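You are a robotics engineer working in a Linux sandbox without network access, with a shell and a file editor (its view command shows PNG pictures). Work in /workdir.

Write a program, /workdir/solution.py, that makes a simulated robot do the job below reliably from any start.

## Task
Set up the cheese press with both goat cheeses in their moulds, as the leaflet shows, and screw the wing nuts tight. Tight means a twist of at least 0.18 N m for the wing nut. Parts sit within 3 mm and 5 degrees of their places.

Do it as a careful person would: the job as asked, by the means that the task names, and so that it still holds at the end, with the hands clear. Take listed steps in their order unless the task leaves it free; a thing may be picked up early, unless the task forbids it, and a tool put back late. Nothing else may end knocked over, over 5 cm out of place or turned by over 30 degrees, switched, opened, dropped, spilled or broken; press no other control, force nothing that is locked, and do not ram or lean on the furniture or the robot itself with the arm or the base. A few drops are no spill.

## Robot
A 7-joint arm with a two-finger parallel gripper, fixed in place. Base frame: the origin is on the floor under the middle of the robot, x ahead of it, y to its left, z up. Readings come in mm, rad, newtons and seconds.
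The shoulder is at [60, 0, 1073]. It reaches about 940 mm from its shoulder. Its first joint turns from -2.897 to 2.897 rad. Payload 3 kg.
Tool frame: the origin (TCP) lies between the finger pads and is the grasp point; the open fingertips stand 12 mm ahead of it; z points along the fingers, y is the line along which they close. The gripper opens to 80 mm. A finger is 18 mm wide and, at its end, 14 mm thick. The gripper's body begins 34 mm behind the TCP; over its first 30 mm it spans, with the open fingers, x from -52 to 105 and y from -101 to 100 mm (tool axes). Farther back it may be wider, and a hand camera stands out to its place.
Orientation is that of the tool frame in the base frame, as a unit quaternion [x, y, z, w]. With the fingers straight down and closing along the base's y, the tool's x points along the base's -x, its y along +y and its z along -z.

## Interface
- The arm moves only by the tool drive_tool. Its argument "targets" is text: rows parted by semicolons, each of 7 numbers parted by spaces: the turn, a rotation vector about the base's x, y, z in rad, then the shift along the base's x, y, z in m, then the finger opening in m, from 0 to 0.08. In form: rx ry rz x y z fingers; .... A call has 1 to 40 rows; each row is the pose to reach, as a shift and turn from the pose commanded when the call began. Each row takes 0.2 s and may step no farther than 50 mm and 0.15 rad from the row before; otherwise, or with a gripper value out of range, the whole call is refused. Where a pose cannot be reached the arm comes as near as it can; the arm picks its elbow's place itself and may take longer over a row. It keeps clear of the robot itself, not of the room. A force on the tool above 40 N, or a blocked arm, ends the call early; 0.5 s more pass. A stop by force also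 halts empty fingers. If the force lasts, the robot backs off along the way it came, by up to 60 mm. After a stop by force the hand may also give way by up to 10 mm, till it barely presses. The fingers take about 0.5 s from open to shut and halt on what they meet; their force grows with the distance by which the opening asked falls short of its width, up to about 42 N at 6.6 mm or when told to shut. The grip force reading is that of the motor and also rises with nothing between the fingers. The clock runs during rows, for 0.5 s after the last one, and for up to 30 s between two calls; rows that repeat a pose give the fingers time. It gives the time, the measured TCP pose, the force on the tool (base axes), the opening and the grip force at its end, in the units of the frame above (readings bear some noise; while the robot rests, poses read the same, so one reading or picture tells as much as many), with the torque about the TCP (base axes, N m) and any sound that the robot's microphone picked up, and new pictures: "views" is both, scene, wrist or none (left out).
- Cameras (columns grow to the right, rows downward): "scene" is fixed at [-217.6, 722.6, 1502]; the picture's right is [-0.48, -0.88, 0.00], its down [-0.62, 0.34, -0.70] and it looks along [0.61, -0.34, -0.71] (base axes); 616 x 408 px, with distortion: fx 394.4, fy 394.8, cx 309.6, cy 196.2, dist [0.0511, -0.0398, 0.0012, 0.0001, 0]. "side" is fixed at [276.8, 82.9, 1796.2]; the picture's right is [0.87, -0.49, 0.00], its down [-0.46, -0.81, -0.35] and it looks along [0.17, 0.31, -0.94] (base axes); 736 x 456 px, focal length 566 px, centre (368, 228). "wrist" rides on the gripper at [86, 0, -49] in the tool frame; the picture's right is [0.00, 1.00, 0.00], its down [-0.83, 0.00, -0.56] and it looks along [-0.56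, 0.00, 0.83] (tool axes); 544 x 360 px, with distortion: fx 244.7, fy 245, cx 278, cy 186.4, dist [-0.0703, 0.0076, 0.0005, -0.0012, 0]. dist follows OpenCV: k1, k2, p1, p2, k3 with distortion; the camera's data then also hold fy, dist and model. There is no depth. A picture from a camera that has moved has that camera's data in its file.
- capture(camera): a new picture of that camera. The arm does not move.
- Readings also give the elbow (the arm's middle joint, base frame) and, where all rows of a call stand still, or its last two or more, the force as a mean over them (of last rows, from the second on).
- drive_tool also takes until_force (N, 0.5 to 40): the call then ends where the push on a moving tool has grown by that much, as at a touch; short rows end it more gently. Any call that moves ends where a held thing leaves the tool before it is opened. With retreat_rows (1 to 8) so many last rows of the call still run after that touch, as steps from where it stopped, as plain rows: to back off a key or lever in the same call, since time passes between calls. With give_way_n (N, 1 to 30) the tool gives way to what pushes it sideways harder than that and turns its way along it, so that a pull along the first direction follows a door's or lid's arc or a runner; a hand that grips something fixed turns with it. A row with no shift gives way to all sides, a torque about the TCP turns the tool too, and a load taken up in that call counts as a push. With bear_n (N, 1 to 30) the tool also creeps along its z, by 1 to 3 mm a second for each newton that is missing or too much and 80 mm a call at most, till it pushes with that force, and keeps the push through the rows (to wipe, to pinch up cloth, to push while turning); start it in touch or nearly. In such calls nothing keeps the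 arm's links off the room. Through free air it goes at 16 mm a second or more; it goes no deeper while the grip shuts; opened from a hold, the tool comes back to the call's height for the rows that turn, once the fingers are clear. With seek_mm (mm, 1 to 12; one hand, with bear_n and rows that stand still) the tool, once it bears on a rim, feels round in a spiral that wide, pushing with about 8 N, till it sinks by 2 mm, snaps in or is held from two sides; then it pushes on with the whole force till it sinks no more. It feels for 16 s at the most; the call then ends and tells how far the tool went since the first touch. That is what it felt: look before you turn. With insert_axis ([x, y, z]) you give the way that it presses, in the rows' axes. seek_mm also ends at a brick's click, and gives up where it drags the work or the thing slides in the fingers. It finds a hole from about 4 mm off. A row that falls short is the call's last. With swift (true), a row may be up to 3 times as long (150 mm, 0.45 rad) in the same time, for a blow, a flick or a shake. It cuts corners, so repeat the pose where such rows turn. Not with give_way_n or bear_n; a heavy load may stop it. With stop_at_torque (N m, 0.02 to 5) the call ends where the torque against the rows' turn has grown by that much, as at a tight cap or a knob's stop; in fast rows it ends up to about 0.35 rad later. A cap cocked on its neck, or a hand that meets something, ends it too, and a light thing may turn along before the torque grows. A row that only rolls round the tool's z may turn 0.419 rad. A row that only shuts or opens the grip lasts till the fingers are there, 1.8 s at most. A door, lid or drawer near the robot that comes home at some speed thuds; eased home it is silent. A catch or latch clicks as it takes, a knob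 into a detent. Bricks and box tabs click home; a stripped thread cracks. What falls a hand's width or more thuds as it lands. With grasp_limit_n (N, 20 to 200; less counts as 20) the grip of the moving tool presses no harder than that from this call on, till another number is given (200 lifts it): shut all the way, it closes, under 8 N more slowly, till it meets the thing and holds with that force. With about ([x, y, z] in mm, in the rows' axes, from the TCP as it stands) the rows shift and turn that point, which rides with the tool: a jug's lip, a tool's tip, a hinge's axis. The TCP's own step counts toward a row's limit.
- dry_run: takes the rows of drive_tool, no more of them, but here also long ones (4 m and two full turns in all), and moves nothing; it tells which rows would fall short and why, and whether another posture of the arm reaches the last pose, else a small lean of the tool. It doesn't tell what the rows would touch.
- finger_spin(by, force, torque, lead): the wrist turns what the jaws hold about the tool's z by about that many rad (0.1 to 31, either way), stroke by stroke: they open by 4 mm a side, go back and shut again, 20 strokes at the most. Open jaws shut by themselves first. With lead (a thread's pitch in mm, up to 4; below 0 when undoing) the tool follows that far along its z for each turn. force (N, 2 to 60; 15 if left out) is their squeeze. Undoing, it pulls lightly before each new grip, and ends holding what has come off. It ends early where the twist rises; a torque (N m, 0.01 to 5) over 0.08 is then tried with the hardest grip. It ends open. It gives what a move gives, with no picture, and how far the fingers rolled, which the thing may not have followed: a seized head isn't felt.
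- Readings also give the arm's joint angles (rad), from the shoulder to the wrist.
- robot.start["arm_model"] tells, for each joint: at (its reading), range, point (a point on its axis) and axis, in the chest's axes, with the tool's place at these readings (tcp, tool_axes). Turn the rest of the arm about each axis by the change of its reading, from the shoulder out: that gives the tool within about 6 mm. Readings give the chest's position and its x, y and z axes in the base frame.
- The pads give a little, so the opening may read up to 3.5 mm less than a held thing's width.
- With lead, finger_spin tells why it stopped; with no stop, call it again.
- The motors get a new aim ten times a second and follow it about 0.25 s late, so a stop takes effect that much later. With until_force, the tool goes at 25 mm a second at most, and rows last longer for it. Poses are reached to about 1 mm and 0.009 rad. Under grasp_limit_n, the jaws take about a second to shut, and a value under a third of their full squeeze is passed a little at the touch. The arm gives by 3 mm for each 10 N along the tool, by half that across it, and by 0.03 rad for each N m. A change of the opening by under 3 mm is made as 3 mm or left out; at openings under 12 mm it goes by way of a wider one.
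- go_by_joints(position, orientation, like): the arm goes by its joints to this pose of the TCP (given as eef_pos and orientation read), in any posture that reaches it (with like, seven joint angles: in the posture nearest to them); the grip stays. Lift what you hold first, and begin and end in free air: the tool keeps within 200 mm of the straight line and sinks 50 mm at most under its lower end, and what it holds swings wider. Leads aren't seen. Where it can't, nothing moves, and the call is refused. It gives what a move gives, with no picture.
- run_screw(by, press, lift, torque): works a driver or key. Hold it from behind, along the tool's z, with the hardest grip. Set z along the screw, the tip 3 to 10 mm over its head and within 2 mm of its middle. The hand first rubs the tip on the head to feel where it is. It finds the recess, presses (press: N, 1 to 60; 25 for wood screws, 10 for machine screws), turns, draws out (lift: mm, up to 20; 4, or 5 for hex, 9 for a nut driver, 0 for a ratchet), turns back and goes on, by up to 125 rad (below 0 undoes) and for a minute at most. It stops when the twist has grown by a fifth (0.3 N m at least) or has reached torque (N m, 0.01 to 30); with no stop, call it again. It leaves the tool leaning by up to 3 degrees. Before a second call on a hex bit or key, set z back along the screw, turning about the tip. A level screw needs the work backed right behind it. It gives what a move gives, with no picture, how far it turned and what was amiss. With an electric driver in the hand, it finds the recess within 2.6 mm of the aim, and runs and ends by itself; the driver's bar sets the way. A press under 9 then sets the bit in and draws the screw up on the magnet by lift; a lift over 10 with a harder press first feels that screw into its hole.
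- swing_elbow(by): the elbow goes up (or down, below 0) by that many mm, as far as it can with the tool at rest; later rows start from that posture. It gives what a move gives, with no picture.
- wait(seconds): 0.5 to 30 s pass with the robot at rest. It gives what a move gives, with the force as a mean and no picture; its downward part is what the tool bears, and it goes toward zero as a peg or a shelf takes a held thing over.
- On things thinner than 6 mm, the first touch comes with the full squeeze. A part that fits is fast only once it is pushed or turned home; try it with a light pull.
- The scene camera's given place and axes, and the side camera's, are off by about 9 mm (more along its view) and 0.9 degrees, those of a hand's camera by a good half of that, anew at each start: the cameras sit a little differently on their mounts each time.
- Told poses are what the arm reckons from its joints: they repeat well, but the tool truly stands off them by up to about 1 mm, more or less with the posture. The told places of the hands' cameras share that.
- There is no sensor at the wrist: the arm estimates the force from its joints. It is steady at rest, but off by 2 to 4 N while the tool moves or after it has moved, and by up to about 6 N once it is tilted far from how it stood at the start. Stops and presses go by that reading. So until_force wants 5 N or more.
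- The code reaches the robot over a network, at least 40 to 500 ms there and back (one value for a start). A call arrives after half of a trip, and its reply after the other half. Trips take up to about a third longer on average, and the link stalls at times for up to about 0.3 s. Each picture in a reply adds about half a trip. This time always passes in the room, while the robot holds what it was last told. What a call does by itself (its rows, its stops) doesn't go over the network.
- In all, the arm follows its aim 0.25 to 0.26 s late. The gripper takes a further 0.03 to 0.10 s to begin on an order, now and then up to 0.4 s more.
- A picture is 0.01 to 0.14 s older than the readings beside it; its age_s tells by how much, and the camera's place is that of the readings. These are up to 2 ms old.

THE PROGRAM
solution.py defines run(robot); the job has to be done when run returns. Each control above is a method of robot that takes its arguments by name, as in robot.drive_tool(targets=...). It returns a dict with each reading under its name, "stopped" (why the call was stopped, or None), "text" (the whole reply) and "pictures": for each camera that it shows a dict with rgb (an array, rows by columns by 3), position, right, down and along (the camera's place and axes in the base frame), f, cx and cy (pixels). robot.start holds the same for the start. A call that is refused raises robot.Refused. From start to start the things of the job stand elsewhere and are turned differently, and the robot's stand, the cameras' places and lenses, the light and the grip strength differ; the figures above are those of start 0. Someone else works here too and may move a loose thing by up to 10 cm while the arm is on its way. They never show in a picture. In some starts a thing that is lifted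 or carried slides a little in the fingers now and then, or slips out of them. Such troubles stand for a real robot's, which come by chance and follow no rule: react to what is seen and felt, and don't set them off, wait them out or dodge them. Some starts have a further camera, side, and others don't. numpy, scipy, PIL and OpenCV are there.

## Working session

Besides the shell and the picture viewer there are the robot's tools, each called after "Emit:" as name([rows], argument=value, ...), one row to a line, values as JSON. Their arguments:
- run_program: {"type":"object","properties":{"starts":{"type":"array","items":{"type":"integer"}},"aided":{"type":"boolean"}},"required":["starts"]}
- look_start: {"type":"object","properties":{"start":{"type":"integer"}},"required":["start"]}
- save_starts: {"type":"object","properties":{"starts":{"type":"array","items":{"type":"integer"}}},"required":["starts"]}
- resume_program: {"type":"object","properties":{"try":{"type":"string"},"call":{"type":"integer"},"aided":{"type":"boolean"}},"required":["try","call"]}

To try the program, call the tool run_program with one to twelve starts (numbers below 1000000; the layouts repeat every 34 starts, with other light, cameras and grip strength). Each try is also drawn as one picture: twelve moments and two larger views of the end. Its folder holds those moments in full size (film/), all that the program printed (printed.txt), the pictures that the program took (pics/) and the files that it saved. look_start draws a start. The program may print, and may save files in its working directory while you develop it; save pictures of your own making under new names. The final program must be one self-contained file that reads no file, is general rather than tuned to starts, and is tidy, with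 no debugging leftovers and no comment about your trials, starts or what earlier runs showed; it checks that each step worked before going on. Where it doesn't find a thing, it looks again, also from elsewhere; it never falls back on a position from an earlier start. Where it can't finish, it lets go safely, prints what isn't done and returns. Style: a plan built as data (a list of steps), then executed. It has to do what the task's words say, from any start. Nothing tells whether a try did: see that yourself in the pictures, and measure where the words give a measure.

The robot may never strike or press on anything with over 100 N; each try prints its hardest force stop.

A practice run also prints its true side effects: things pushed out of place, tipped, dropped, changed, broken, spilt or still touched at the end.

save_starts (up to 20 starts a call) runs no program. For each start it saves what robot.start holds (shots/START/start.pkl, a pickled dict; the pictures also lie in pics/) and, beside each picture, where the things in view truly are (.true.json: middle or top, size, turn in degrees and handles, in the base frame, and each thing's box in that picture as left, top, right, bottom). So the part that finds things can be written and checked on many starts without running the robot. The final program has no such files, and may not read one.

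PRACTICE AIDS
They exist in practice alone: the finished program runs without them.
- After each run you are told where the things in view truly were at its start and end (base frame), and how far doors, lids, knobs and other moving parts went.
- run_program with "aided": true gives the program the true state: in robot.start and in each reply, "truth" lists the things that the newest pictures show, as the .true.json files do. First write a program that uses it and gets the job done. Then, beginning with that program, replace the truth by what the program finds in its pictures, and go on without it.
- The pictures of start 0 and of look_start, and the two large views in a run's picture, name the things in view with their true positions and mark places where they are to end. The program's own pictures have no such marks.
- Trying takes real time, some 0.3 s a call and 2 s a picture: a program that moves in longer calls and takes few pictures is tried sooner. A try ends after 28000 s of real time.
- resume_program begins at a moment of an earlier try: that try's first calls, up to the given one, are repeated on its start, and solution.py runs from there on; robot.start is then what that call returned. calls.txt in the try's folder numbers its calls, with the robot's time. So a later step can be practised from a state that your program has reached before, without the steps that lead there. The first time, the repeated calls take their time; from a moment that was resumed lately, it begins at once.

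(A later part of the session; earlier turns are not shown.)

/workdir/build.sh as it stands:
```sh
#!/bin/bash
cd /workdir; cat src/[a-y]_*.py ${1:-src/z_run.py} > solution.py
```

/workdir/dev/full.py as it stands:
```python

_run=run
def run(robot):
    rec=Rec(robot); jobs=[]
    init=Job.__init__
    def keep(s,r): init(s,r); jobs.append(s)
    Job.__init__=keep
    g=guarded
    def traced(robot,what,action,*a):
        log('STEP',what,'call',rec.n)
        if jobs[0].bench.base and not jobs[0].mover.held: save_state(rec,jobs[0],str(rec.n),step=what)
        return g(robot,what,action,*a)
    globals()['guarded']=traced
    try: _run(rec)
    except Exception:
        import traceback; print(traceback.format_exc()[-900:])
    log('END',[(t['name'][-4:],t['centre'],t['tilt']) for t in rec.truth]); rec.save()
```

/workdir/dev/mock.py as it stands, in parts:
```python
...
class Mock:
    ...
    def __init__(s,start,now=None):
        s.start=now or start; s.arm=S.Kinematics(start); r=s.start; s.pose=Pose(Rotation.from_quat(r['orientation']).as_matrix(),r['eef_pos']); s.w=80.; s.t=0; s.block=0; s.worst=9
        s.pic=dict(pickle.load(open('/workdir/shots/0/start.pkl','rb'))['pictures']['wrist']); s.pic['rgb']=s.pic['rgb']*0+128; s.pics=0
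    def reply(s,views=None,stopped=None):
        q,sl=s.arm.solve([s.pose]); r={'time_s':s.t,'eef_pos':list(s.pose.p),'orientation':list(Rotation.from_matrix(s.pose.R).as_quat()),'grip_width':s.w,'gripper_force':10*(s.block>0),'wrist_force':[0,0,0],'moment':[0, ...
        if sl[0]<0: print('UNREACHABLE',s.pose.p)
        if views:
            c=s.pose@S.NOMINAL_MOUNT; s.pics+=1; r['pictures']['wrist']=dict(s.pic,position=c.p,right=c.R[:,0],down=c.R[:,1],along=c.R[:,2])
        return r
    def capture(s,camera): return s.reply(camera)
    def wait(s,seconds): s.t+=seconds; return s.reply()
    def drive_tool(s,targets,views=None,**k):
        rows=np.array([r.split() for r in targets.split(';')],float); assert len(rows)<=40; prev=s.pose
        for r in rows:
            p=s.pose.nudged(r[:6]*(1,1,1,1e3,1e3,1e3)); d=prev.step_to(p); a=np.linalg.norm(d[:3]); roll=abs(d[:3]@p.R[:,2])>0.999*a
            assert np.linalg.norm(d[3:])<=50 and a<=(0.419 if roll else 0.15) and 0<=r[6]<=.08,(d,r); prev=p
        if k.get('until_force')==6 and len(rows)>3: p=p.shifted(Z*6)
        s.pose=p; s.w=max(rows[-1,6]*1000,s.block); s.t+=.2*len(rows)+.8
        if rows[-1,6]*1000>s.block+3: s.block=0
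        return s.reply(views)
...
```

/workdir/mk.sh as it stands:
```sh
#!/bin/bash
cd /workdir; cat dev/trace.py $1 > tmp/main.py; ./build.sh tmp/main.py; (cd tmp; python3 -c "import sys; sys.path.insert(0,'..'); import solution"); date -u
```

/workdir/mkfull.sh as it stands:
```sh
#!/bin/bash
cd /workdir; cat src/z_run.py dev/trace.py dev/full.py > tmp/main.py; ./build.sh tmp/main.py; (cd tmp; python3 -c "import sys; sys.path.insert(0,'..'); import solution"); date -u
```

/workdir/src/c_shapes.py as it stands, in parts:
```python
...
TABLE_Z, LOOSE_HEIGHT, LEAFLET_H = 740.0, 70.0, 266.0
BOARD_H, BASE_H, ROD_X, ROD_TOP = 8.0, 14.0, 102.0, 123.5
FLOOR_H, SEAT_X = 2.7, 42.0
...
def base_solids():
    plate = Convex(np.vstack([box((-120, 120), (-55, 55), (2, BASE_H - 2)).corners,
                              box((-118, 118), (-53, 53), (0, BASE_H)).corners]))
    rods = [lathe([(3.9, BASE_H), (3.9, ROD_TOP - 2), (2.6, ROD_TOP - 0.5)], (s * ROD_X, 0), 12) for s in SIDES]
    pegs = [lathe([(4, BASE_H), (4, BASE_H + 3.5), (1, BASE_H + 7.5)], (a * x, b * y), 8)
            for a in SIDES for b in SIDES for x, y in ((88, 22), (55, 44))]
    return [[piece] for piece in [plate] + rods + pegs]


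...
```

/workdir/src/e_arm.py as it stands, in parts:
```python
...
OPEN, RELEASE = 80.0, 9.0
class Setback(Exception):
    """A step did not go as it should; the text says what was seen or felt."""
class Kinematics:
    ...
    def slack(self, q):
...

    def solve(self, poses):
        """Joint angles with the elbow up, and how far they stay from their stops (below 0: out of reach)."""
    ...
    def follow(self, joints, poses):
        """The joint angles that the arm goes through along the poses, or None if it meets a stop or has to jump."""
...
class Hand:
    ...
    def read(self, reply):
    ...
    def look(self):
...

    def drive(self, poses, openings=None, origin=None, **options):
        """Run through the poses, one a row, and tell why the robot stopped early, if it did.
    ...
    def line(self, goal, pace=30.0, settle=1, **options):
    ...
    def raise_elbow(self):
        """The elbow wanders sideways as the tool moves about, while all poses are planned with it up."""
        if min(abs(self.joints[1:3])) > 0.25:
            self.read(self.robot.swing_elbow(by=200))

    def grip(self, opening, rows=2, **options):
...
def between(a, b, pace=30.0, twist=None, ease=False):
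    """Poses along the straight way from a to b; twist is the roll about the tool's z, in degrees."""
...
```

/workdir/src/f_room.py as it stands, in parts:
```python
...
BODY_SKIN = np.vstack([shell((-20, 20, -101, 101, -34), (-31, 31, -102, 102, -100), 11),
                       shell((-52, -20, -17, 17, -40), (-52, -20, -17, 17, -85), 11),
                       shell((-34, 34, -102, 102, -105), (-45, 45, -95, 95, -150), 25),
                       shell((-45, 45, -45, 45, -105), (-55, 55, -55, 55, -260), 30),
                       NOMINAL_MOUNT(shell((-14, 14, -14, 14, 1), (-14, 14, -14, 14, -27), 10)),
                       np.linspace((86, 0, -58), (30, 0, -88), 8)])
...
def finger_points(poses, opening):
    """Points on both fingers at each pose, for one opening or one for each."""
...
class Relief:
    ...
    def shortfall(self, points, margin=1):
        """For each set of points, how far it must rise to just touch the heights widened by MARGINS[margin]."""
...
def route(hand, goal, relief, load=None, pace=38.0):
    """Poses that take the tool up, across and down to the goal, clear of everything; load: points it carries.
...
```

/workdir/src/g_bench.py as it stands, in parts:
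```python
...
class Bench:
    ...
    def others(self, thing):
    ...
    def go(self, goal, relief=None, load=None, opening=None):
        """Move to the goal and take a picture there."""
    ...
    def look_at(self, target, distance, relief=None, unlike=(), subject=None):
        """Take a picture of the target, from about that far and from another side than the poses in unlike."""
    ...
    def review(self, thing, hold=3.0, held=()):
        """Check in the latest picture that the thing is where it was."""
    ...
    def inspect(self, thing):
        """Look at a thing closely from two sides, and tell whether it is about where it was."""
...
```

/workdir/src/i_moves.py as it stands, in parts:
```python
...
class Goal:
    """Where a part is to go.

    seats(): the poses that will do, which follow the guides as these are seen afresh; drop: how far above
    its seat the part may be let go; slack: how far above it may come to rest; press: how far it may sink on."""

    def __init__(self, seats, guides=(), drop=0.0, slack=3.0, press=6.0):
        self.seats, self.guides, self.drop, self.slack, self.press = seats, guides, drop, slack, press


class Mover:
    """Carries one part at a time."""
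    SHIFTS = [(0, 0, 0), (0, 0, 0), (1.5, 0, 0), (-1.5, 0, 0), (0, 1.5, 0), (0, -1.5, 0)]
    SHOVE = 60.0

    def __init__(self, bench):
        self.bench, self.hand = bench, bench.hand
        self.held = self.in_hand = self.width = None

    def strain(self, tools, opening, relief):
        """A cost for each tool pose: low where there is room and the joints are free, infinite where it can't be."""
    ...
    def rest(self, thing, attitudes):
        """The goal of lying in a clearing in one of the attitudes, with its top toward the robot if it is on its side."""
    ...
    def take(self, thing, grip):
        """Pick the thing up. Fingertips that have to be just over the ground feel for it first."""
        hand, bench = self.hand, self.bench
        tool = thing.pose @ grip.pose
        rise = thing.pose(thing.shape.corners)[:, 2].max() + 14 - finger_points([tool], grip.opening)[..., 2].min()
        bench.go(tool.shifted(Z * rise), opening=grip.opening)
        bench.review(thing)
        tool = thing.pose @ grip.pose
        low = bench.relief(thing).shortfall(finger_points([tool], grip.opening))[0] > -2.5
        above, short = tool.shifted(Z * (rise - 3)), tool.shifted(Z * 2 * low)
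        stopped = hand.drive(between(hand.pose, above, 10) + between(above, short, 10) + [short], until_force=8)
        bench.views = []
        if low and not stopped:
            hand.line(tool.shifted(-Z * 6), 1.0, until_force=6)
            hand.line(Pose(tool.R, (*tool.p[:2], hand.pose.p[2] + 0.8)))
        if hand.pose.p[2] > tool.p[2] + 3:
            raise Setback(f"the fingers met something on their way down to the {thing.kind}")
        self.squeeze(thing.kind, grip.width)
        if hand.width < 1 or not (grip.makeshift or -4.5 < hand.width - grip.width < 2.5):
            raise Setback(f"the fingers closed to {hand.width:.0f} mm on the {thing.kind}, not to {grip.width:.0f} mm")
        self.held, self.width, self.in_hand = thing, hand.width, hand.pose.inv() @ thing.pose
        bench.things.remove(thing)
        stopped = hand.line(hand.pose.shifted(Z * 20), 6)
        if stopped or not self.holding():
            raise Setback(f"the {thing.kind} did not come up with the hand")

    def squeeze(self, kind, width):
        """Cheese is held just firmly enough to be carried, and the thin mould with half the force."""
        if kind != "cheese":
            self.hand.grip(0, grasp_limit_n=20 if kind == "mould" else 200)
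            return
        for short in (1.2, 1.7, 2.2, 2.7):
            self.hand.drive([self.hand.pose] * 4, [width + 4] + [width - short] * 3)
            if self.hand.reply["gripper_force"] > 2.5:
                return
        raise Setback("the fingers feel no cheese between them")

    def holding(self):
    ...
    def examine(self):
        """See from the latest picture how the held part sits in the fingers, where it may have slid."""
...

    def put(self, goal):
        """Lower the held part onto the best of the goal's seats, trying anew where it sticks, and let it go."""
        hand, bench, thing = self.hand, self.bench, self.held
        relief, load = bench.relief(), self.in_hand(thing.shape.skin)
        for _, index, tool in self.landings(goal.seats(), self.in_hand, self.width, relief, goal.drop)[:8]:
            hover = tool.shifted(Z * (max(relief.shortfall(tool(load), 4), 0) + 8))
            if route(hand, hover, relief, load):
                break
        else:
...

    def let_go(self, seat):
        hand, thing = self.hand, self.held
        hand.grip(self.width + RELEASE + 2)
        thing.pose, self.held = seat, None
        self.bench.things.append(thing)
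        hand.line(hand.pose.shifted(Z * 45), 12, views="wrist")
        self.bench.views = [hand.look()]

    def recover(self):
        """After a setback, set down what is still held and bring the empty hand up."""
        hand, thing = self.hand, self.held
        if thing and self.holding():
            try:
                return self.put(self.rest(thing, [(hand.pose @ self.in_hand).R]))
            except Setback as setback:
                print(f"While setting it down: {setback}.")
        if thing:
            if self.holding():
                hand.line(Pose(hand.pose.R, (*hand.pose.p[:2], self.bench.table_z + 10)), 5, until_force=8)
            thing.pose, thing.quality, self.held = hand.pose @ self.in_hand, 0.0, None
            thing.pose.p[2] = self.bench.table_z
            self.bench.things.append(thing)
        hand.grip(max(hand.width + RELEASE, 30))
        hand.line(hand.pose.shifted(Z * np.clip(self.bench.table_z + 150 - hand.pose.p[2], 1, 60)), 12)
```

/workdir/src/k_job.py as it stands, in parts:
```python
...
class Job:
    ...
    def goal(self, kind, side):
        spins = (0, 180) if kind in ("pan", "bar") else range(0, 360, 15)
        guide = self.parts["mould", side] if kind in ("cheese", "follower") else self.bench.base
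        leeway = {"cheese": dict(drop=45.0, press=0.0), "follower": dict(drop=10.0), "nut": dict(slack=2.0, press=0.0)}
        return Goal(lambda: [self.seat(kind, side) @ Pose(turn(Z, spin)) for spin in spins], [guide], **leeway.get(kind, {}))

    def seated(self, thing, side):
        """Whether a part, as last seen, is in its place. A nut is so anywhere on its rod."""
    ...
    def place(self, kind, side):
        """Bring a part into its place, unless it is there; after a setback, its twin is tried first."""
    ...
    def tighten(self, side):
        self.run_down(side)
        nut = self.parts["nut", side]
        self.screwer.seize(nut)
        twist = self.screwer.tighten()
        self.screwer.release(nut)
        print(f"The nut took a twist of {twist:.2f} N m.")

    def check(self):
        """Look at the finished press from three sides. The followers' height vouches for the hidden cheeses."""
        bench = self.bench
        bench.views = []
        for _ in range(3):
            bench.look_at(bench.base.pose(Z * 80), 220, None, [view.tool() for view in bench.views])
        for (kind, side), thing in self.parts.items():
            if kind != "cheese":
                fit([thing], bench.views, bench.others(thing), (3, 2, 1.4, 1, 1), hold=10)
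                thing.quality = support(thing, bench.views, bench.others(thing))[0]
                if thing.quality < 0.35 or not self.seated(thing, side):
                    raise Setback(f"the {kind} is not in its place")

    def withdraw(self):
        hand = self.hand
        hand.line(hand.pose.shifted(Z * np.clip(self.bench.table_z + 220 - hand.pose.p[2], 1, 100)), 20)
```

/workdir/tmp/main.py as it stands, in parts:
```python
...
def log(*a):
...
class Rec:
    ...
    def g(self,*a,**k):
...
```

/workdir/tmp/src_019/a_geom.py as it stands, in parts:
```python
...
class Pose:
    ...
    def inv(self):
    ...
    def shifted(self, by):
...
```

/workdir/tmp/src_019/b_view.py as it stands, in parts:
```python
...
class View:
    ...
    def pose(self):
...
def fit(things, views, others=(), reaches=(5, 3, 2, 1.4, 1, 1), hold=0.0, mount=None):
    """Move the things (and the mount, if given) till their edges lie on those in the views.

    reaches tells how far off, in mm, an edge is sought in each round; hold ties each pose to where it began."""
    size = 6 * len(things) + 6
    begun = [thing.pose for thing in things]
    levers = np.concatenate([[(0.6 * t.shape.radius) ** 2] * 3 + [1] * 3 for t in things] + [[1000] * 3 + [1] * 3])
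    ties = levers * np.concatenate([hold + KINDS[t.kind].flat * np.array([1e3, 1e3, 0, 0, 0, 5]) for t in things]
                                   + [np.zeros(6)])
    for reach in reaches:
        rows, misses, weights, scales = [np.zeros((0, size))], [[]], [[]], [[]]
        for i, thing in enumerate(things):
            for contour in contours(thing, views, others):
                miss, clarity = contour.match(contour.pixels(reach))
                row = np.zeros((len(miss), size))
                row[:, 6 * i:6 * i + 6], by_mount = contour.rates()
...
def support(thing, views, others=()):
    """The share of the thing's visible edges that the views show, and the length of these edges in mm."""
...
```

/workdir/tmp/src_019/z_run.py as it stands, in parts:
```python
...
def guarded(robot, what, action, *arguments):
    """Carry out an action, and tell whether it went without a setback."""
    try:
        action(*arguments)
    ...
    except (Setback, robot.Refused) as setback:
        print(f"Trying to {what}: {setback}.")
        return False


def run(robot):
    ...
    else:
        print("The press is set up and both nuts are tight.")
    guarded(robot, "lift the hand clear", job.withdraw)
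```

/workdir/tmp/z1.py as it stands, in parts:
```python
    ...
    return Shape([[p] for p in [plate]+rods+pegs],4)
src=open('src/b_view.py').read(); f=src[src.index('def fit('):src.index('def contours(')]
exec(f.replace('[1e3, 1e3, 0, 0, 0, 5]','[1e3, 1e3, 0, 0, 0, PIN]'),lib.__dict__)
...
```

```bash
cd /workdir && python3 - <<'E'
import pickle,glob,re
for d in sorted(glob.glob('runs/0[12][90]_start*')):
    try: T=pickle.load(open(d+'/tape.pkl','rb'))
    except Exception: continue
    out=[]
    for i,(a,k,r) in enumerate(T):
        if a=='drive_tool':
            o=[float(x.split()[-1])*1000 for x in k['targets'].split(';')]
            if len(o)==4 and o[0]==50 and o[1]<46: out.append('#%d ask%.1f w%.1f g%.1f%s>%.1f'%(i,o[1],r['grip_width'],r['gripper_force'],' STOP' if r['stopped'] else '',T[i+1][2]['gripper_force']))
            if k.get('grasp_limit_n')==20: out.append('[m w%.1f g%.1f]'%(r['grip_width'],r['gripper_force']))
    print(d[5:],' '.join(out))
T=pickle.load(open('runs/020_start11/tape.pkl','rb')); print(T[49][1]); print(T[49][2]['text'][:900])
E
```

```text
010_start0 
019_start1 [m w54.8 g19.5] [m w55.1 g18.7] #50 ask44.8 w46.1 g0.0>35.0 #51 ask44.3 w43.8 g35.0 STOP>35.3 #62 ask44.8 w44.7 g8.4>8.9
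019_start2 [m w54.6 g18.6] [m w55.8 g18.1] #50 ask44.8 w45.6 g3.7 STOP>4.2 #61 ask44.8 w45.6 g3.3>2.6
019_start3 [m w55.2 g18.1] [m w56.0 g17.6] #55 ask44.8 w46.1 g0.1>6.0 #56 ask44.3 w45.4 g6.0>5.8 #70 ask44.8 w44.0 g39.9 STOP>40.4
019_start5 [m w55.2 g19.3] [m w56.0 g18.9] #54 ask44.8 w45.6 g2.0>2.9 #55 ask44.3 w45.6 g2.9>3.6 #66 ask44.8 w45.6 g2.8>3.5
020_start11 [m w55.9 g17.8] [m w55.9 g17.0] #49 ask44.8 w44.4 g33.5 STOP>33.0 #60 ask44.8 w46.2 g0.1>4.5 #61 ask44.3 w45.6 g4.5>4.9
020_start19 [m w55.4 g16.5] [m w54.8 g16.8] #49 ask44.8 w44.5 g26.3 STOP>25.2 #60 ask44.8 w45.6 g2.9>2.7
020_start20 [m w55.9 g19.5] [m w55.4 g19.0] #49 ask44.8 w45.3 g0.6>36.4 #50 ask44.3 w43.7 g36.4 STOP>36.0 #63 ask44.8 w45.3 g2.4>36.6 #64 ask44.3 w43.7 g36.6 STOP>36.7
020_start29 [m w54.9 g17.1] [m w55.9 g16.3] #54 ask44.8 w44.0 g25.8>25.2 #65 ask44.8 w45.2 g0.1>1.9 #66 ask44.3 w45.0 g1.9>3.7 #67 ask43.8 w44.9 g3.7>3.3
020_start33 [m w55.1 g16.5] [m w54.4 g16.1] #49 ask44.8 w45.7 g3.8>3.4 #60 ask44.8 w45.7 g2.6>2.3
020_start6 [m w54.4 g18.9] [m w55.2 g19.4] #49 ask44.8 w45.6 g3.8>3.4 #60 ask44.8 w45.2 g1.7>3.7 #61 ask44.3 w44.8 g3.7>2.6
020_start8 [m w55.1 g19.8] [m w55.7 g19.3] #49 ask44.8 w45.2 g1.0>37.1 #50 ask44.3 w43.5 g37.1 STOP>36.9 #69 ask44.8 w45.5 g3.9>4.0
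020_start9 [m w54.8 g17.8] [m w55.8 g18.0] #54 ask44.8 w45.2 g0.2>1.8 #55 ask44.3 w44.9 g1.8>4.4 #56 ask43.8 w44.9 g4.4>4.4 #78 ask44.8 w43.9 g33.4 STOP>33.6
{'targets': '0.000000 0.000000 0.000000 0.000000 0.000000 0.000000 0.050000;0.000000 0.000000 0.000000 0.000000 0.000000 0.000000 0.044800;0.000000 0.000000 0.000000 0.000000 0.000000 0.000000 0.044800;0.000000 0.000000 0.000000 0.000000 0.000000 0.000000 0.044800'}
time_s: 177.9
eef_pos: [555.4, -140.9, 778.2]
orientation: [-0.196, 0.981, 0.003, 0.008]
wrist_force: [2.6, -0.4, 3.0]
mean force: [2.67, -0.33, 3.14]
moment: [-0.01, 0.34, 0.1]
grip_width: 44.4
gripper_force: 33.5
joint angles: [0.126, 0.508, -0.344, 2.302, 0.489, 0.384, -1.028]
elbow: [283.1, -0.2, 1311.1]
joints allow a turn about the tool's z of: [3.491, -3.665]
chest position: [0.0, 0.1, 1072.9]
chest axes: [[1.0, 0.0, 0.0], [0.0, 1.0, 0.0], [0.0, 0.0, 1.0]]
stopped in row 4: the held thing left the tool; the commanded pose is now the measured one
```

```bash
cd /workdir; grep -n "STEP put a cheese into the left" runs/020_start29/log.txt; sed -n '/#50 /,/#55 /p' runs/020_start29/log.txt | cut -c1-140; cat > dev/exp9.py <<'E'
def run(robot):
    def sq(rows,**k):
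        r=robot.drive_tool(targets=';'.join('0 0 0 0 0 0 %.5f'%(o/1000) for o in rows),**k)
        return 'w%.1f g%.1f%s'%(r['grip_width'],r['gripper_force'],'S' if r['stopped'] else '')
    print('free',[ (a,sq([60,a,a,a])) for a in (50,49.5,49,48.5,48,48,48)])
    for a in (46.4,46.0,45.7,45.4,45.1,44.8,44.5,44.2):
        print(a,' | '.join(sq([50,a,a,a]) for _ in range(5)))
    print('limit20',' | '.join(sq([50,a,a,a],grasp_limit_n=20) for a in (44.8,44.5,44.2,43.5,43,42)))
    print('shut20',' | '.join(sq([50,50])+sq([0,0],grasp_limit_n=20) for a in range(2)))
    print('ease from shut',' | '.join(sq([a,a,a]) for a in (44,45,45.5)))
E
./mk.sh dev/exp9.py
```

```text
81: 317 STEP put a cheese into the left mould call 49
 321 #50 drive 13 {'views': 'wrist'} t198 [457.7 -441.2 833.6] F[-1.5 0.0 0.6] M0.03 w79.9 g0.1 q3 0.10 q7 -0.97 
 326 #51 drive 17 {'views': 'wrist'} t203 [453.8 -445.9 833.3] F[-0.3 0.4 -0.3] M-0.20 w79.9 g0.0 q3 -0.21 q7 0.57 
 327 INSPECT cheese True q0.90 [453.5 -441.3 761.4] d[-0.1 0.5 0.1] r[-1.9 -1.0 6.9] tilt 14 roll -9 err[0.5 -0.3 0.4] tilt 14.1/14
 328 CHOOSE cheese final w46 o60 c1.0  lean 14
 332 #52 drive 8 {'views': 'wrist'} t207 [450.7 -444.8 819.3] F[-0.3 -1.4 1.8] M-0.02 w60.0 g0.0 q3 0.01 q7 -0.03 
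 332 REFIT cheese q0.89 d[-0.1 0.0 -0.1] r[0.3 -0.2 -1.5] err[0.3 -0.2 0.3] tilt 14.4/14
 335 #53 drive 7 {'until_force': 8} t210 [451.1 -443.8 775.7] F[1.1 -0.2 1.2] M0.11 w60.0 g0.2 q3 0.03 q7 -0.05 
 337 #54 drive 4  t212 [451.1 -443.8 775.9] F[1.0 -0.4 1.3] M0.12 w44.0 g25.8 q3 0.03 q7 -0.05 
 340 #55 drive 5  t214 [451.2 -443.5 795.8] F[0.4 0.8 -0.5] M0.01 w44.0 g25.2 q3 0.02 q7 -0.03 
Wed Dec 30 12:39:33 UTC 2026
```

Emit:
resume_program(try="020_start29", call=53, aided=true)

```text
start 29: the program ran to its end; ended at 342 s after 60 calls; force stops 0; side effects: cp cheese1 is still touched; picture: runs/022_start29/film.png
truly, at the start (base frame, mm): cheese press base middle [533.0, -83.0, 802.0], turned -88.0 degrees; whey pan middle [460.0, 162.0, 756.0], turned -128.0 degrees; cheese mould middle [602.0, 224.0, 775.0], turned -163.0 degrees; fresh goat cheese middle [589.0, -444.0, 762.0], turned -90.0 degrees; wooden follower middle [603.0, -254.0, 768.0], turned -106.0 degrees; cheese mould middle [677.0, 62.0, 773.0], turned -155.0 degrees; fresh goat cheese middle [453.0, -441.0, 761.0], turned 101.0 degrees; wooden follower middle [586.0, -340.0, 768.0], turned -145.0 degrees; pressure bar middle [587.0, 355.0, 747.0], turned -179.0 degrees; wing nut middle [704.0, -334.0, 749.0], turned -53.0 degrees; wing nut middle [705.0, -431.0, 749.0], turned -5.0 degrees; mould board middle [591.0, 205.0, 748.0], turned -90.0 degrees
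truly, at the end (base frame, mm): cheese press base middle [533.0, -83.0, 802.0], turned -88.0 degrees; whey pan middle [533.0, -83.0, 764.0], turned -88.0 degrees; cheese mould middle [532.0, -41.0, 786.0], turned 21.0 degrees; fresh goat cheese middle [589.0, -445.0, 762.0], turned -90.0 degrees; wooden follower middle [603.0, -254.0, 768.0], turned -106.0 degrees; cheese mould middle [534.0, -124.0, 786.0], turned -129.0 degrees; fresh goat cheese middle [454.0, -442.0, 761.0], turned 100.0 degrees; wooden follower middle [586.0, -340.0, 768.0], turned -145.0 degrees; pressure bar middle [587.0, 355.0, 747.0], turned -179.0 degrees; wing nut middle [704.0, -334.0, 749.0], turned -53.0 degrees; wing nut middle [705.0, -431.0, 749.0], turned -5.0 degrees; curd board middle [581.0, -335.0, 744.0], turned -90.0 degrees
free [(50, 'w50.3 g0.1'), (49.5, 'w49.3 g0.1'), (49, 'w49.3 g0.1'), (48.5, 'w48.7 g0.0'), (48, 'w48.0 g0.1'), (48, 'w47.9 g0.1'), (48, 'w47.9 g0.0')]
46.4 w46.9 g0.0 | w46.1 g0.1 | w46.1 g0.0 | w46.8 g0.0 | w46.8 g0.1
46.0 w45.6 g0.1 | w45.6 g0.1 | w46.3 g0.0 | w46.3 g0.0 | w46.3 g0.0
45.7 w45.9 g0.1 | w45.9 g0.2 | w45.9 g0.1 | w45.9 g0.0 | w45.9 g0.1
45.4 w45.9 g0.2 | w45.9 g0.1 | w45.9 g0.0 | w45.9 g0.0 | w45.9 g0.0
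45.1 w45.2 g0.7 | w45.3 g0.3 | w45.3 g0.4 | w45.3 g0.1 | w45.4 g0.1
44.8 w45.3 g0.5 | w45.2 g0.3 | w45.3 g0.7 | w45.3 g0.0 | w45.3 g0.0
44.5 w45.0 g2.0 | w45.0 g3.1 | w44.0 g26.2S | w45.0 g2.7 | w44.0 g26.3S
44.2 w45.0 g2.3 | w45.0 g2.9 | w45.0 g2.7 | w45.0 g2.3 | w45.0 g2.9
limit20 w45.2 g0.4 | w45.0 g2.3 | w45.0 g2.4 | w44.8 g5.6 | w44.8 g5.5 | w44.5 g10.5
shut20 w49.5 g0.0w44.2 g18.7 | w50.2 g0.1w44.3 g18.7
ease from shut w44.0 g26.8 | w45.0 g2.4 | w45.0 g3.0
```

```bash
cd /workdir && cat > dev/exp9.py <<'E'
def run(robot):
    def sq(rows,**k):
        r=robot.drive_tool(targets=';'.join('0 0 0 0 0 0 %.5f'%(o/1000) for o in rows),**k)
        return '%.1f/%.0f%s'%(r['grip_width'],r['gripper_force'],'S' if r['stopped'] else '')
    for a in (44.6,44.2,43.8,43.4):
        print('A',a,' '.join(sq([50,a,a,a]) for _ in range(12)))
    for a in (44.6,44.2,43.8,43.4):
        print('B',a,' '.join((sq([60,60]),sq([a,a,a,a]))[1] for _ in range(10)))
    for a in (44.6,44.2,43.8):
        print('C',a,' '.join((sq([54,54]),sq([a,a,a,a],grasp_limit_n=20))[1] for _ in range(10)))
    for a in (44.6,44.2,43.8):
        print('D',a,' '.join((sq([54,54]),sq([a],grasp_limit_n=200))[1] for _ in range(10)))
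E
./mk.sh dev/exp9.py
```

```text
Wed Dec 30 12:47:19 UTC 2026
```

Emit:
resume_program(try="020_start29", call=53)

```text
start 29: the program ran to its end; ended at 656 s after 248 calls; force stops 0; side effects: cp cheese1 is still touched; picture: runs/023_start29/film.png
truly, at the start (base frame, mm): cheese press base middle [533.0, -83.0, 802.0], turned -88.0 degrees; whey pan middle [460.0, 162.0, 756.0], turned -128.0 degrees; cheese mould middle [602.0, 224.0, 775.0], turned -163.0 degrees; fresh goat cheese middle [589.0, -444.0, 762.0], turned -90.0 degrees; wooden follower middle [603.0, -254.0, 768.0], turned -106.0 degrees; cheese mould middle [677.0, 62.0, 773.0], turned -155.0 degrees; fresh goat cheese middle [453.0, -441.0, 761.0], turned 101.0 degrees; wooden follower middle [586.0, -340.0, 768.0], turned -145.0 degrees; pressure bar middle [587.0, 355.0, 747.0], turned -179.0 degrees; wing nut middle [704.0, -334.0, 749.0], turned -53.0 degrees; wing nut middle [705.0, -431.0, 749.0], turned -5.0 degrees; mould board middle [591.0, 205.0, 748.0], turned -90.0 degrees
truly, at the end (base frame, mm): cheese press base middle [533.0, -83.0, 802.0], turned -88.0 degrees; whey pan middle [533.0, -83.0, 764.0], turned -88.0 degrees; cheese mould middle [532.0, -41.0, 786.0], turned 21.0 degrees; fresh goat cheese middle [589.0, -445.0, 762.0], turned -90.0 degrees; wooden follower middle [603.0, -254.0, 768.0], turned -106.0 degrees; cheese mould middle [534.0, -124.0, 786.0], turned -129.0 degrees; fresh goat cheese middle [454.0, -443.0, 761.0], turned 100.0 degrees; wooden follower middle [586.0, -340.0, 768.0], turned -145.0 degrees; pressure bar middle [587.0, 355.0, 747.0], turned -179.0 degrees; wing nut middle [704.0, -334.0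, 749.0], turned -53.0 degrees; wing nut middle [705.0, -431.0, 749.0], turned -5.0 degrees; curd board middle [581.0, -335.0, 744.0], turned -90.0 degrees
A 44.6 45.1/2 45.0/2 45.1/1 45.1/3 44.0/26S 44.0/26S 44.0/26S 44.0/26S 44.0/26S 45.0/2 44.0/26S 44.1/26S
A 44.2 45.0/2 45.0/2 45.0/3 45.0/3 45.0/3 45.0/2 45.0/3 44.0/27S 45.0/3 45.0/3 45.0/2 45.0/3
A 43.8 44.9/4 44.8/6 44.8/6 44.8/6 44.8/6 44.8/6 44.8/6 44.8/6 44.8/5 44.8/6 44.8/6 44.8/6
A 43.4 44.7/7 44.7/8 44.7/8 44.7/8 44.7/8 44.7/8 44.7/7 44.7/8 44.7/8 44.7/8 44.7/8 44.7/8
B 44.6 45.6/0 46.1/0 46.1/0 46.2/0 46.3/0 46.3/0 44.1/26S 44.1/26S 46.1/0 46.1/0
B 44.2 44.9/5 44.9/5 45.9/0 45.0/4 44.9/6 45.9/0 45.0/3 44.9/4 44.9/4 44.9/4
B 43.8 44.9/6 44.8/6 45.0/4 44.9/6 44.9/6 44.9/5 44.9/6 44.8/5 44.9/5 44.9/6
B 43.4 44.9/5 44.9/6 44.9/6 44.9/5 44.9/5 44.9/4 44.9/6 44.9/5 44.9/6 44.9/5
C 44.6 45.1/2 45.1/3 45.1/2 45.1/3 45.1/3 45.1/3 45.0/2 44.0/26S 45.0/3 45.0/3
C 44.2 45.0/3 45.0/2 45.0/3 45.0/3 45.0/4 45.0/4 45.0/3 45.1/2 45.1/2 44.0/27S
C 43.8 44.9/5 44.8/6 44.9/6 44.9/6 44.9/6 45.0/4 45.0/4 44.9/5 44.9/5 45.0/5
D 44.6 44.3/26 44.1/26S 44.1/26S 44.3/26 44.1/25S 44.1/25S 44.1/26S 44.1/26S 44.2/26 44.1/26S
D 44.2 45.1/3 45.1/2 45.1/2 45.1/3 45.1/2 45.1/2 45.1/3 45.1/3 45.1/3 45.1/3
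D 43.8 44.9/5 44.9/6 44.7/10 44.7/11 44.9/6 44.9/6 44.9/5 45.0/6 44.9/6 44.9/6
```

```bash
cd /workdir && python3 - <<'E'
def sub(p,a,b):
    s=open(p).read(); assert s.count(a)==1,(p,a,s.count(a)); open(p,'w').write(s.replace(a,b))
def block(p,a,b,new):
    s=open(p).read(); i=s.index(a); j=s.index(b,i) if b else len(s); open(p,'w').write(s[:i]+new+s[j:])
sub('src/e_arm.py','''        if min(abs(self.joints[1:3])) > 0.25:
            self.read(self.robot.swing_elbow(by=200))
''','''        for _ in range(3):
            if min(abs(self.joints[1:3])) > 0.33:
                self.read(self.robot.swing_elbow(by=200))
''')
sub('src/b_view.py','[1e3, 1e3, 0, 0, 0, 5]','[1e3, 1e3, 0, 0, 0, 2e3]')
sub('src/c_shapes.py','8.0, 14.0, 102.0, 123.5','8.0, 14.5, 102.0, 124.0')
sub('src/c_shapes.py','(2, BASE_H - 2)','(2.5, BASE_H - 2)')
sub('src/c_shapes.py','(-53, 53), (0, BASE_H)','(-53, 53), (0.5, BASE_H)')
p='src/i_moves.py'
sub(p,'hand.line(tool.shifted(-Z * 6), 1.0, until_force=6)','hand.line(tool.shifted(-Z * 5), 0.5, until_force=6)')
sub(p,'''        for short in (1.2, 1.7, 2.2, 2.7):
''','''        for short in (2.3, 3.0):
''')
sub(p,'"""Cheese is held just firmly enough to be carried, and the thin mould with half the force."""','"""Soft cheese is held with a few newtons, the thin mould with half the force."""')
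sub(p,'self.held = self.in_hand = self.width = None','self.held = self.in_hand = self.width = self.lay = None')
sub(p,'''        self.held, self.width, self.in_hand = thing, hand.width, hand.pose.inv() @ thing.pose
''','''        self.held, self.width, self.in_hand, self.lay = thing, hand.width, hand.pose.inv() @ thing.pose, thing.pose.R
''')
block(p,'    def put(self, goal):','    def let_go(','''    def carry(self, goal, clearance):
        """Bring the held part over the best of the goal's seats; tell which that is, and the tool's pose there."""
        relief, load = self.bench.relief(), self.in_hand(self.held.shape.skin)
        for _, index, tool in self.landings(goal.seats(), self.in_hand, self.width, relief, goal.drop)[:8]:
            hover = tool.shifted(Z * (max(relief.shortfall(tool(load), 4), 0) + clearance))
            if route(self.hand, hover, relief, load):
                self.bench.go(hover, relief, load)
                return index, tool
        raise Setback(f"the {self.held.kind} can't be put down as it is held")

    def put(self, goal):
        """Lower the held part onto its seat, trying anew where it sticks, and let it go."""
        hand, bench, thing = self.hand, self.bench, self.held
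        index, _ = self.carry(goal, 8)
        for shift in self.SHIFTS:
            self.examine()
            for guide in goal.guides:
                bench.review(guide, 20, [thing])
            seat = goal.seats()[index]
            landings = self.landings([seat], self.in_hand, self.width, bench.relief(), goal.drop)
            if not landings:
                raise Setback(f"the {thing.kind} can't be put down as it now sits in the fingers")
            tool = landings[0][2].shifted(np.array(shift))
            above = tool.shifted(Z * max(hand.pose.p[2] - tool.p[2], 3))
            near, home = tool.shifted(Z * 5), tool.shifted(-Z * goal.press)
            hand.line(above, 8, settle=0)
            hand.drive(between(above, near, 8) + between(near, home, 1.2), until_force=goal.force)
            if goal.slack < hand.pose.p[2] - tool.p[2] < 6 and self.holding():
                hand.line(home, 0.6, until_force=goal.force + 4)
            if hand.pose.p[2] - tool.p[2] < goal.slack:
                return self.let_go(seat)
            if not self.holding():
                raise Setback(f"the {thing.kind} left the fingers short of its place")
            print(f"The {thing.kind} stuck {hand.pose.p[2] - tool.p[2]:.0f} mm above its place.")
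            hand.line(above, 8, views="wrist")
            bench.views = [hand.look()]
        raise Setback(f"the {thing.kind} does not go down into its place")

''')
block(p,'    def recover(self):',None,'''    def set_aside(self):
        """Lower the held part till it touches: in a clearing or, if none can be reached, where it is."""
        hand = self.hand
        try:
            self.carry(self.rest(self.held, [self.lay, (hand.pose @ self.in_hand).R]), 25)
        except Setback as setback:
            print(f"While setting it aside: {setback}.")
        if self.holding():
            lowest = np.vstack([finger_points([hand.pose], hand.width)[0], hand.pose(BODY_SKIN)])[:, 2].min()
            hand.line(hand.pose.shifted(Z * (self.bench.table_z + 2 - lowest)), 1.5, until_force=7)

    def recover(self):
        """After a setback, set down what is still held and bring the empty hand up."""
        hand, thing = self.hand, self.held
        try:
            if thing and self.holding():
                self.set_aside()
        finally:
            if thing:
                thing.pose, thing.quality, self.held = hand.pose @ self.in_hand, 0.0, None
                thing.pose.p[2] = self.bench.table_z
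                self.bench.things.append(thing)
            hand.grip(max(hand.width + RELEASE, 30))
        hand.line(hand.pose.shifted(Z * np.clip(self.bench.table_z + 150 - hand.pose.p[2], 1, 60)), 12)
''')
block(p,'    seats(): the poses that will do','\n\nclass Mover','''    seats(): the poses that will do, which follow the guides as these are seen afresh; drop: how far above its seat
    the part may be let go; slack: how far above it may come to rest; press and force: how far and hard it is pushed."""

    def __init__(self, seats, guides=(), drop=0.0, slack=3.0, press=6.0, force=8.0):
        self.seats, self.guides, self.drop, self.slack, self.press, self.force = seats, guides, drop, slack, press, force
''')
p='src/k_job.py'
sub(p,'''        leeway = {"cheese": dict(drop=45.0, press=0.0), "follower": dict(drop=10.0), "nut": dict(slack=2.0, press=0.0)}
''','''        leeway = {"cheese": dict(drop=45.0, press=0.0, force=6.0), "follower": dict(drop=10.0),
                  "nut": dict(slack=2.0, press=0.0)}
''')
block(p,'        bench.views = []\n        for _ in range(3):\n            bench.look_at(bench.base','    def withdraw','''        views = []
        for _ in range(3):
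            views.append(bench.look_at(bench.base.pose(Z * 80), 220, None, [view.tool() for view in views]))
        for (kind, side), thing in self.parts.items():
            if kind != "cheese":
                fit([thing], views, bench.others(thing), (3, 2, 1.4, 1, 1), hold=10)
                shows = support(thing, views, bench.others(thing))[0] > 0.35 and self.seated(thing, side)
                if not (shows or (bench.inspect(thing) and self.seated(thing, side))):
                    raise Setback(f"the {kind} is not in its place")

''')
sub('dev/mock.py','    def wait(s','    def swing_elbow(s,by): s.q=s.arm.solve([s.pose])[0][0]; return s.reply()\n    def wait(s')
sub('dev/mock.py',"q,sl=s.arm.solve([s.pose]); r=","q,sl=s.q[None],s.arm.slack(s.q[None]); r=")
sub('dev/mock.py',"s.worst=9","s.worst=9; s.q=np.array(r['joint angles'])")
sub('dev/mock.py',"(d,r); prev=p","(d,r); tr=s.arm.follow(s.q,S.between(prev,p,13)); prev=p\n            if tr is None: print('FELL SHORT',p.p.round(),s.q.round(2)); s.q=s.arm.solve([p])[0][0]\n            else: s.q=tr[-1]")
sub('dev/mock.py',"k.get('until_force')==6 and len(rows)>3: p=p.shifted(Z*6)","k.get('until_force')==6 and len(rows)>3 and not s.block: p=p.shifted(Z*5)")
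E
./mkfull.sh && time ./cover.sh
```

```text
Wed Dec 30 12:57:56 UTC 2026
4 t 628 cpu 41 pan:2 mou:0 mou:1 che:2 che:20 fol:0 fol:0 bar:6(w31 o45 c4.0) nut:5(w46 o66 c1.9) nut:rest:15(w13 o33 c1.9) nut:0(w45 o65 c5.0)
6 t 676 cpu 55 pan:14 mou:0 mou:0 che:1 che:0 fol:10 fol:39 bar:11(w32 o46 c4.7) nut:rest:15(w45 o65 c3.5) nut:rest:15(w45 o65 c3.7) nut:0(w45 o65 c4.5) nut:5(w46 o66 c2.1)
11 t 623 cpu 46 pan:1 mou:0 mou:0 che:0 che:0 fol:1 fol:20 bar:rest:11(w33 o47 c12.9) bar:0(w30 o44 c3.7) nut:5(w46 o66 c3.8) nut:0(w46 o66 c1.8)
13 t 578 cpu 39 pan:2 mou:0 mou:0 che:1 che:1 fol:0 fol:0 bar:6(w31 o45 c4.0) nut:0(w46 o66 c1.8) nut:5(w46 o66 c2.1)
18 t 630 cpu 42 pan:1 mou:1 mou:0 che:0 che:1 fol:0 fol:1 bar:1(w30 o44 c3.7) nut:rest:0(w22 o42 c4.5) nut:5(w45 o65 c5.0) nut:0(w46 o66 c1.9)
19 t 663 cpu 52 pan:1 mou:0 mou:0 che:0 che:0 fol:0 fol:16 bar:1(w30 o44 c3.7) nut:rest:15(w13 o33 c2.2) nut:0(w45 o65 c4.6) nut:rest:45(w15 o35 c5.9) nut:0(w45 o65 c4.5)
20 t 629 cpu 44 pan:5 mou:0 mou:0 che:0 che:1 fol:1 fol:9 bar:8(w31 o45 c4.4) nut:rest:5(w36 o56 c4.0) nut:5(w45 o65 c5.1) nut:0(w45 o65 c3.9)
26 t 663 cpu 52 pan:6 mou:0 mou:0 che:0 che:1 fol:1 fol:6 bar:6(w31 o45 c4.0) nut:rest:5(w13 o33 c2.2) nut:0(w45 o65 c4.6) nut:rest:25(w13 o33 c2.3) nut:0(w45 o65 c4.7)
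29 t 621 cpu 43 pan:8 mou:1 mou:14 che:9 che:17 fol:1 fol:1 bar:1(w30 o44 c8.5) nut:rest:0(w12 o32 c2.6) nut:0(w45 o65 c4.6) nut:5(w44 o64 c5.8)
31 t 605 cpu 40 pan:10 mou:0 mou:0 che:1 che:1 fol:0 fol:1 bar:1(w30 o44 c3.7) nut:5(w46 o66 c1.9) nut:5(w46 o66 c1.9)
33 t 647 cpu 61 pan:1 mou:0 mou:0 che:0 che:1 fol:0 fol:18 bar:rest:26(w32 o41 c28.5) bar:24(w31 o45 c5.4) nut:5(w46 o66 c1.9) nut:rest:0(w13 o33 c2.0) nut:0(w45 o65 c4.7)
7 t 587 cpu 36 pan:1 mou:0 mou:0 che:1 che:7 fol:13 fol:1 bar:6(w31 o45 c4.0) nut:5(w46 o66 c2.0) nut:0(w46 o66 c4.9)
8 t 709 cpu 61 pan:6 mou:0 mou:16 che:0 che:1 fol:1 fol:10 bar:7(w31 o45 c4.0) nut:rest:5(w45 o65 c4.7) nut:rest:15(w46 o66 c3.1) nut:0(w45 o65 c4.7) nut:rest:15(w13 o33 c2.8) nut:0(w45 o65 c4.8)
     Pushing the nut to where it can be taken.
9 t 645 cpu 51 pan:1 mou:0 mou:0 che:1 che:1 fol:0 fol:1 bar:rest:15(w33 o47 c12.7) bar:0(w30 o44 c3.7) nut:rest:0(w14 o34 c2.1) nut:0(w45 o65 c4.7) nut:5(w45 o65 c5.2)
real	5m43.409s
user	10m21.227s
sys	0m25.298s
```

```bash
cd /workdir && sed -i 's/self.bench.table_z + 2 - lowest)), 1.5, until_force=7)/self.bench.table_z + 2 - lowest)), 1.0, until_force=7)/' src/i_moves.py && ./mkfull.sh && cp -r src tmp/src_024 && cat > dev/sum.py <<'E'
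# summary of runs: python3 dev/sum.py 024
import sys,glob,re,pickle,numpy as np
for d in sorted(glob.glob(f'/workdir/runs/{sys.argv[1]}_start*'),key=lambda d:int(d.split('start')[1])):
    if len(sys.argv)>2 and d.split('start')[1] not in sys.argv[2:]: continue
    P=open(d+'/printed.txt').read().strip().split('\n')
    try: L=open(d+'/log.txt').read()
    except Exception: L=''
    print('==',d.split('/')[-1],'calls',L.count(' #'),'40N',L.count('limit at 40'),'short',L.count('SHORT'),'cheese g',re.findall(r'drive 4  t\d+.* w4[3-6]\.\d g([0-9.]+)',L)[:4],'twists',re.findall(r'twist of ([0-9.]+)','\n'.join(P)),'DONE' if 'is set up' in P[-1] else 'NOT DONE')
    for l in P:
        if 'took a twist' not in l and 'is set up' not in l: print('    ',l.replace('Trying to ','').replace('; the commanded pose is now the measured one','')[:150])
E
```

```text
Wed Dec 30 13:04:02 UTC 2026
```

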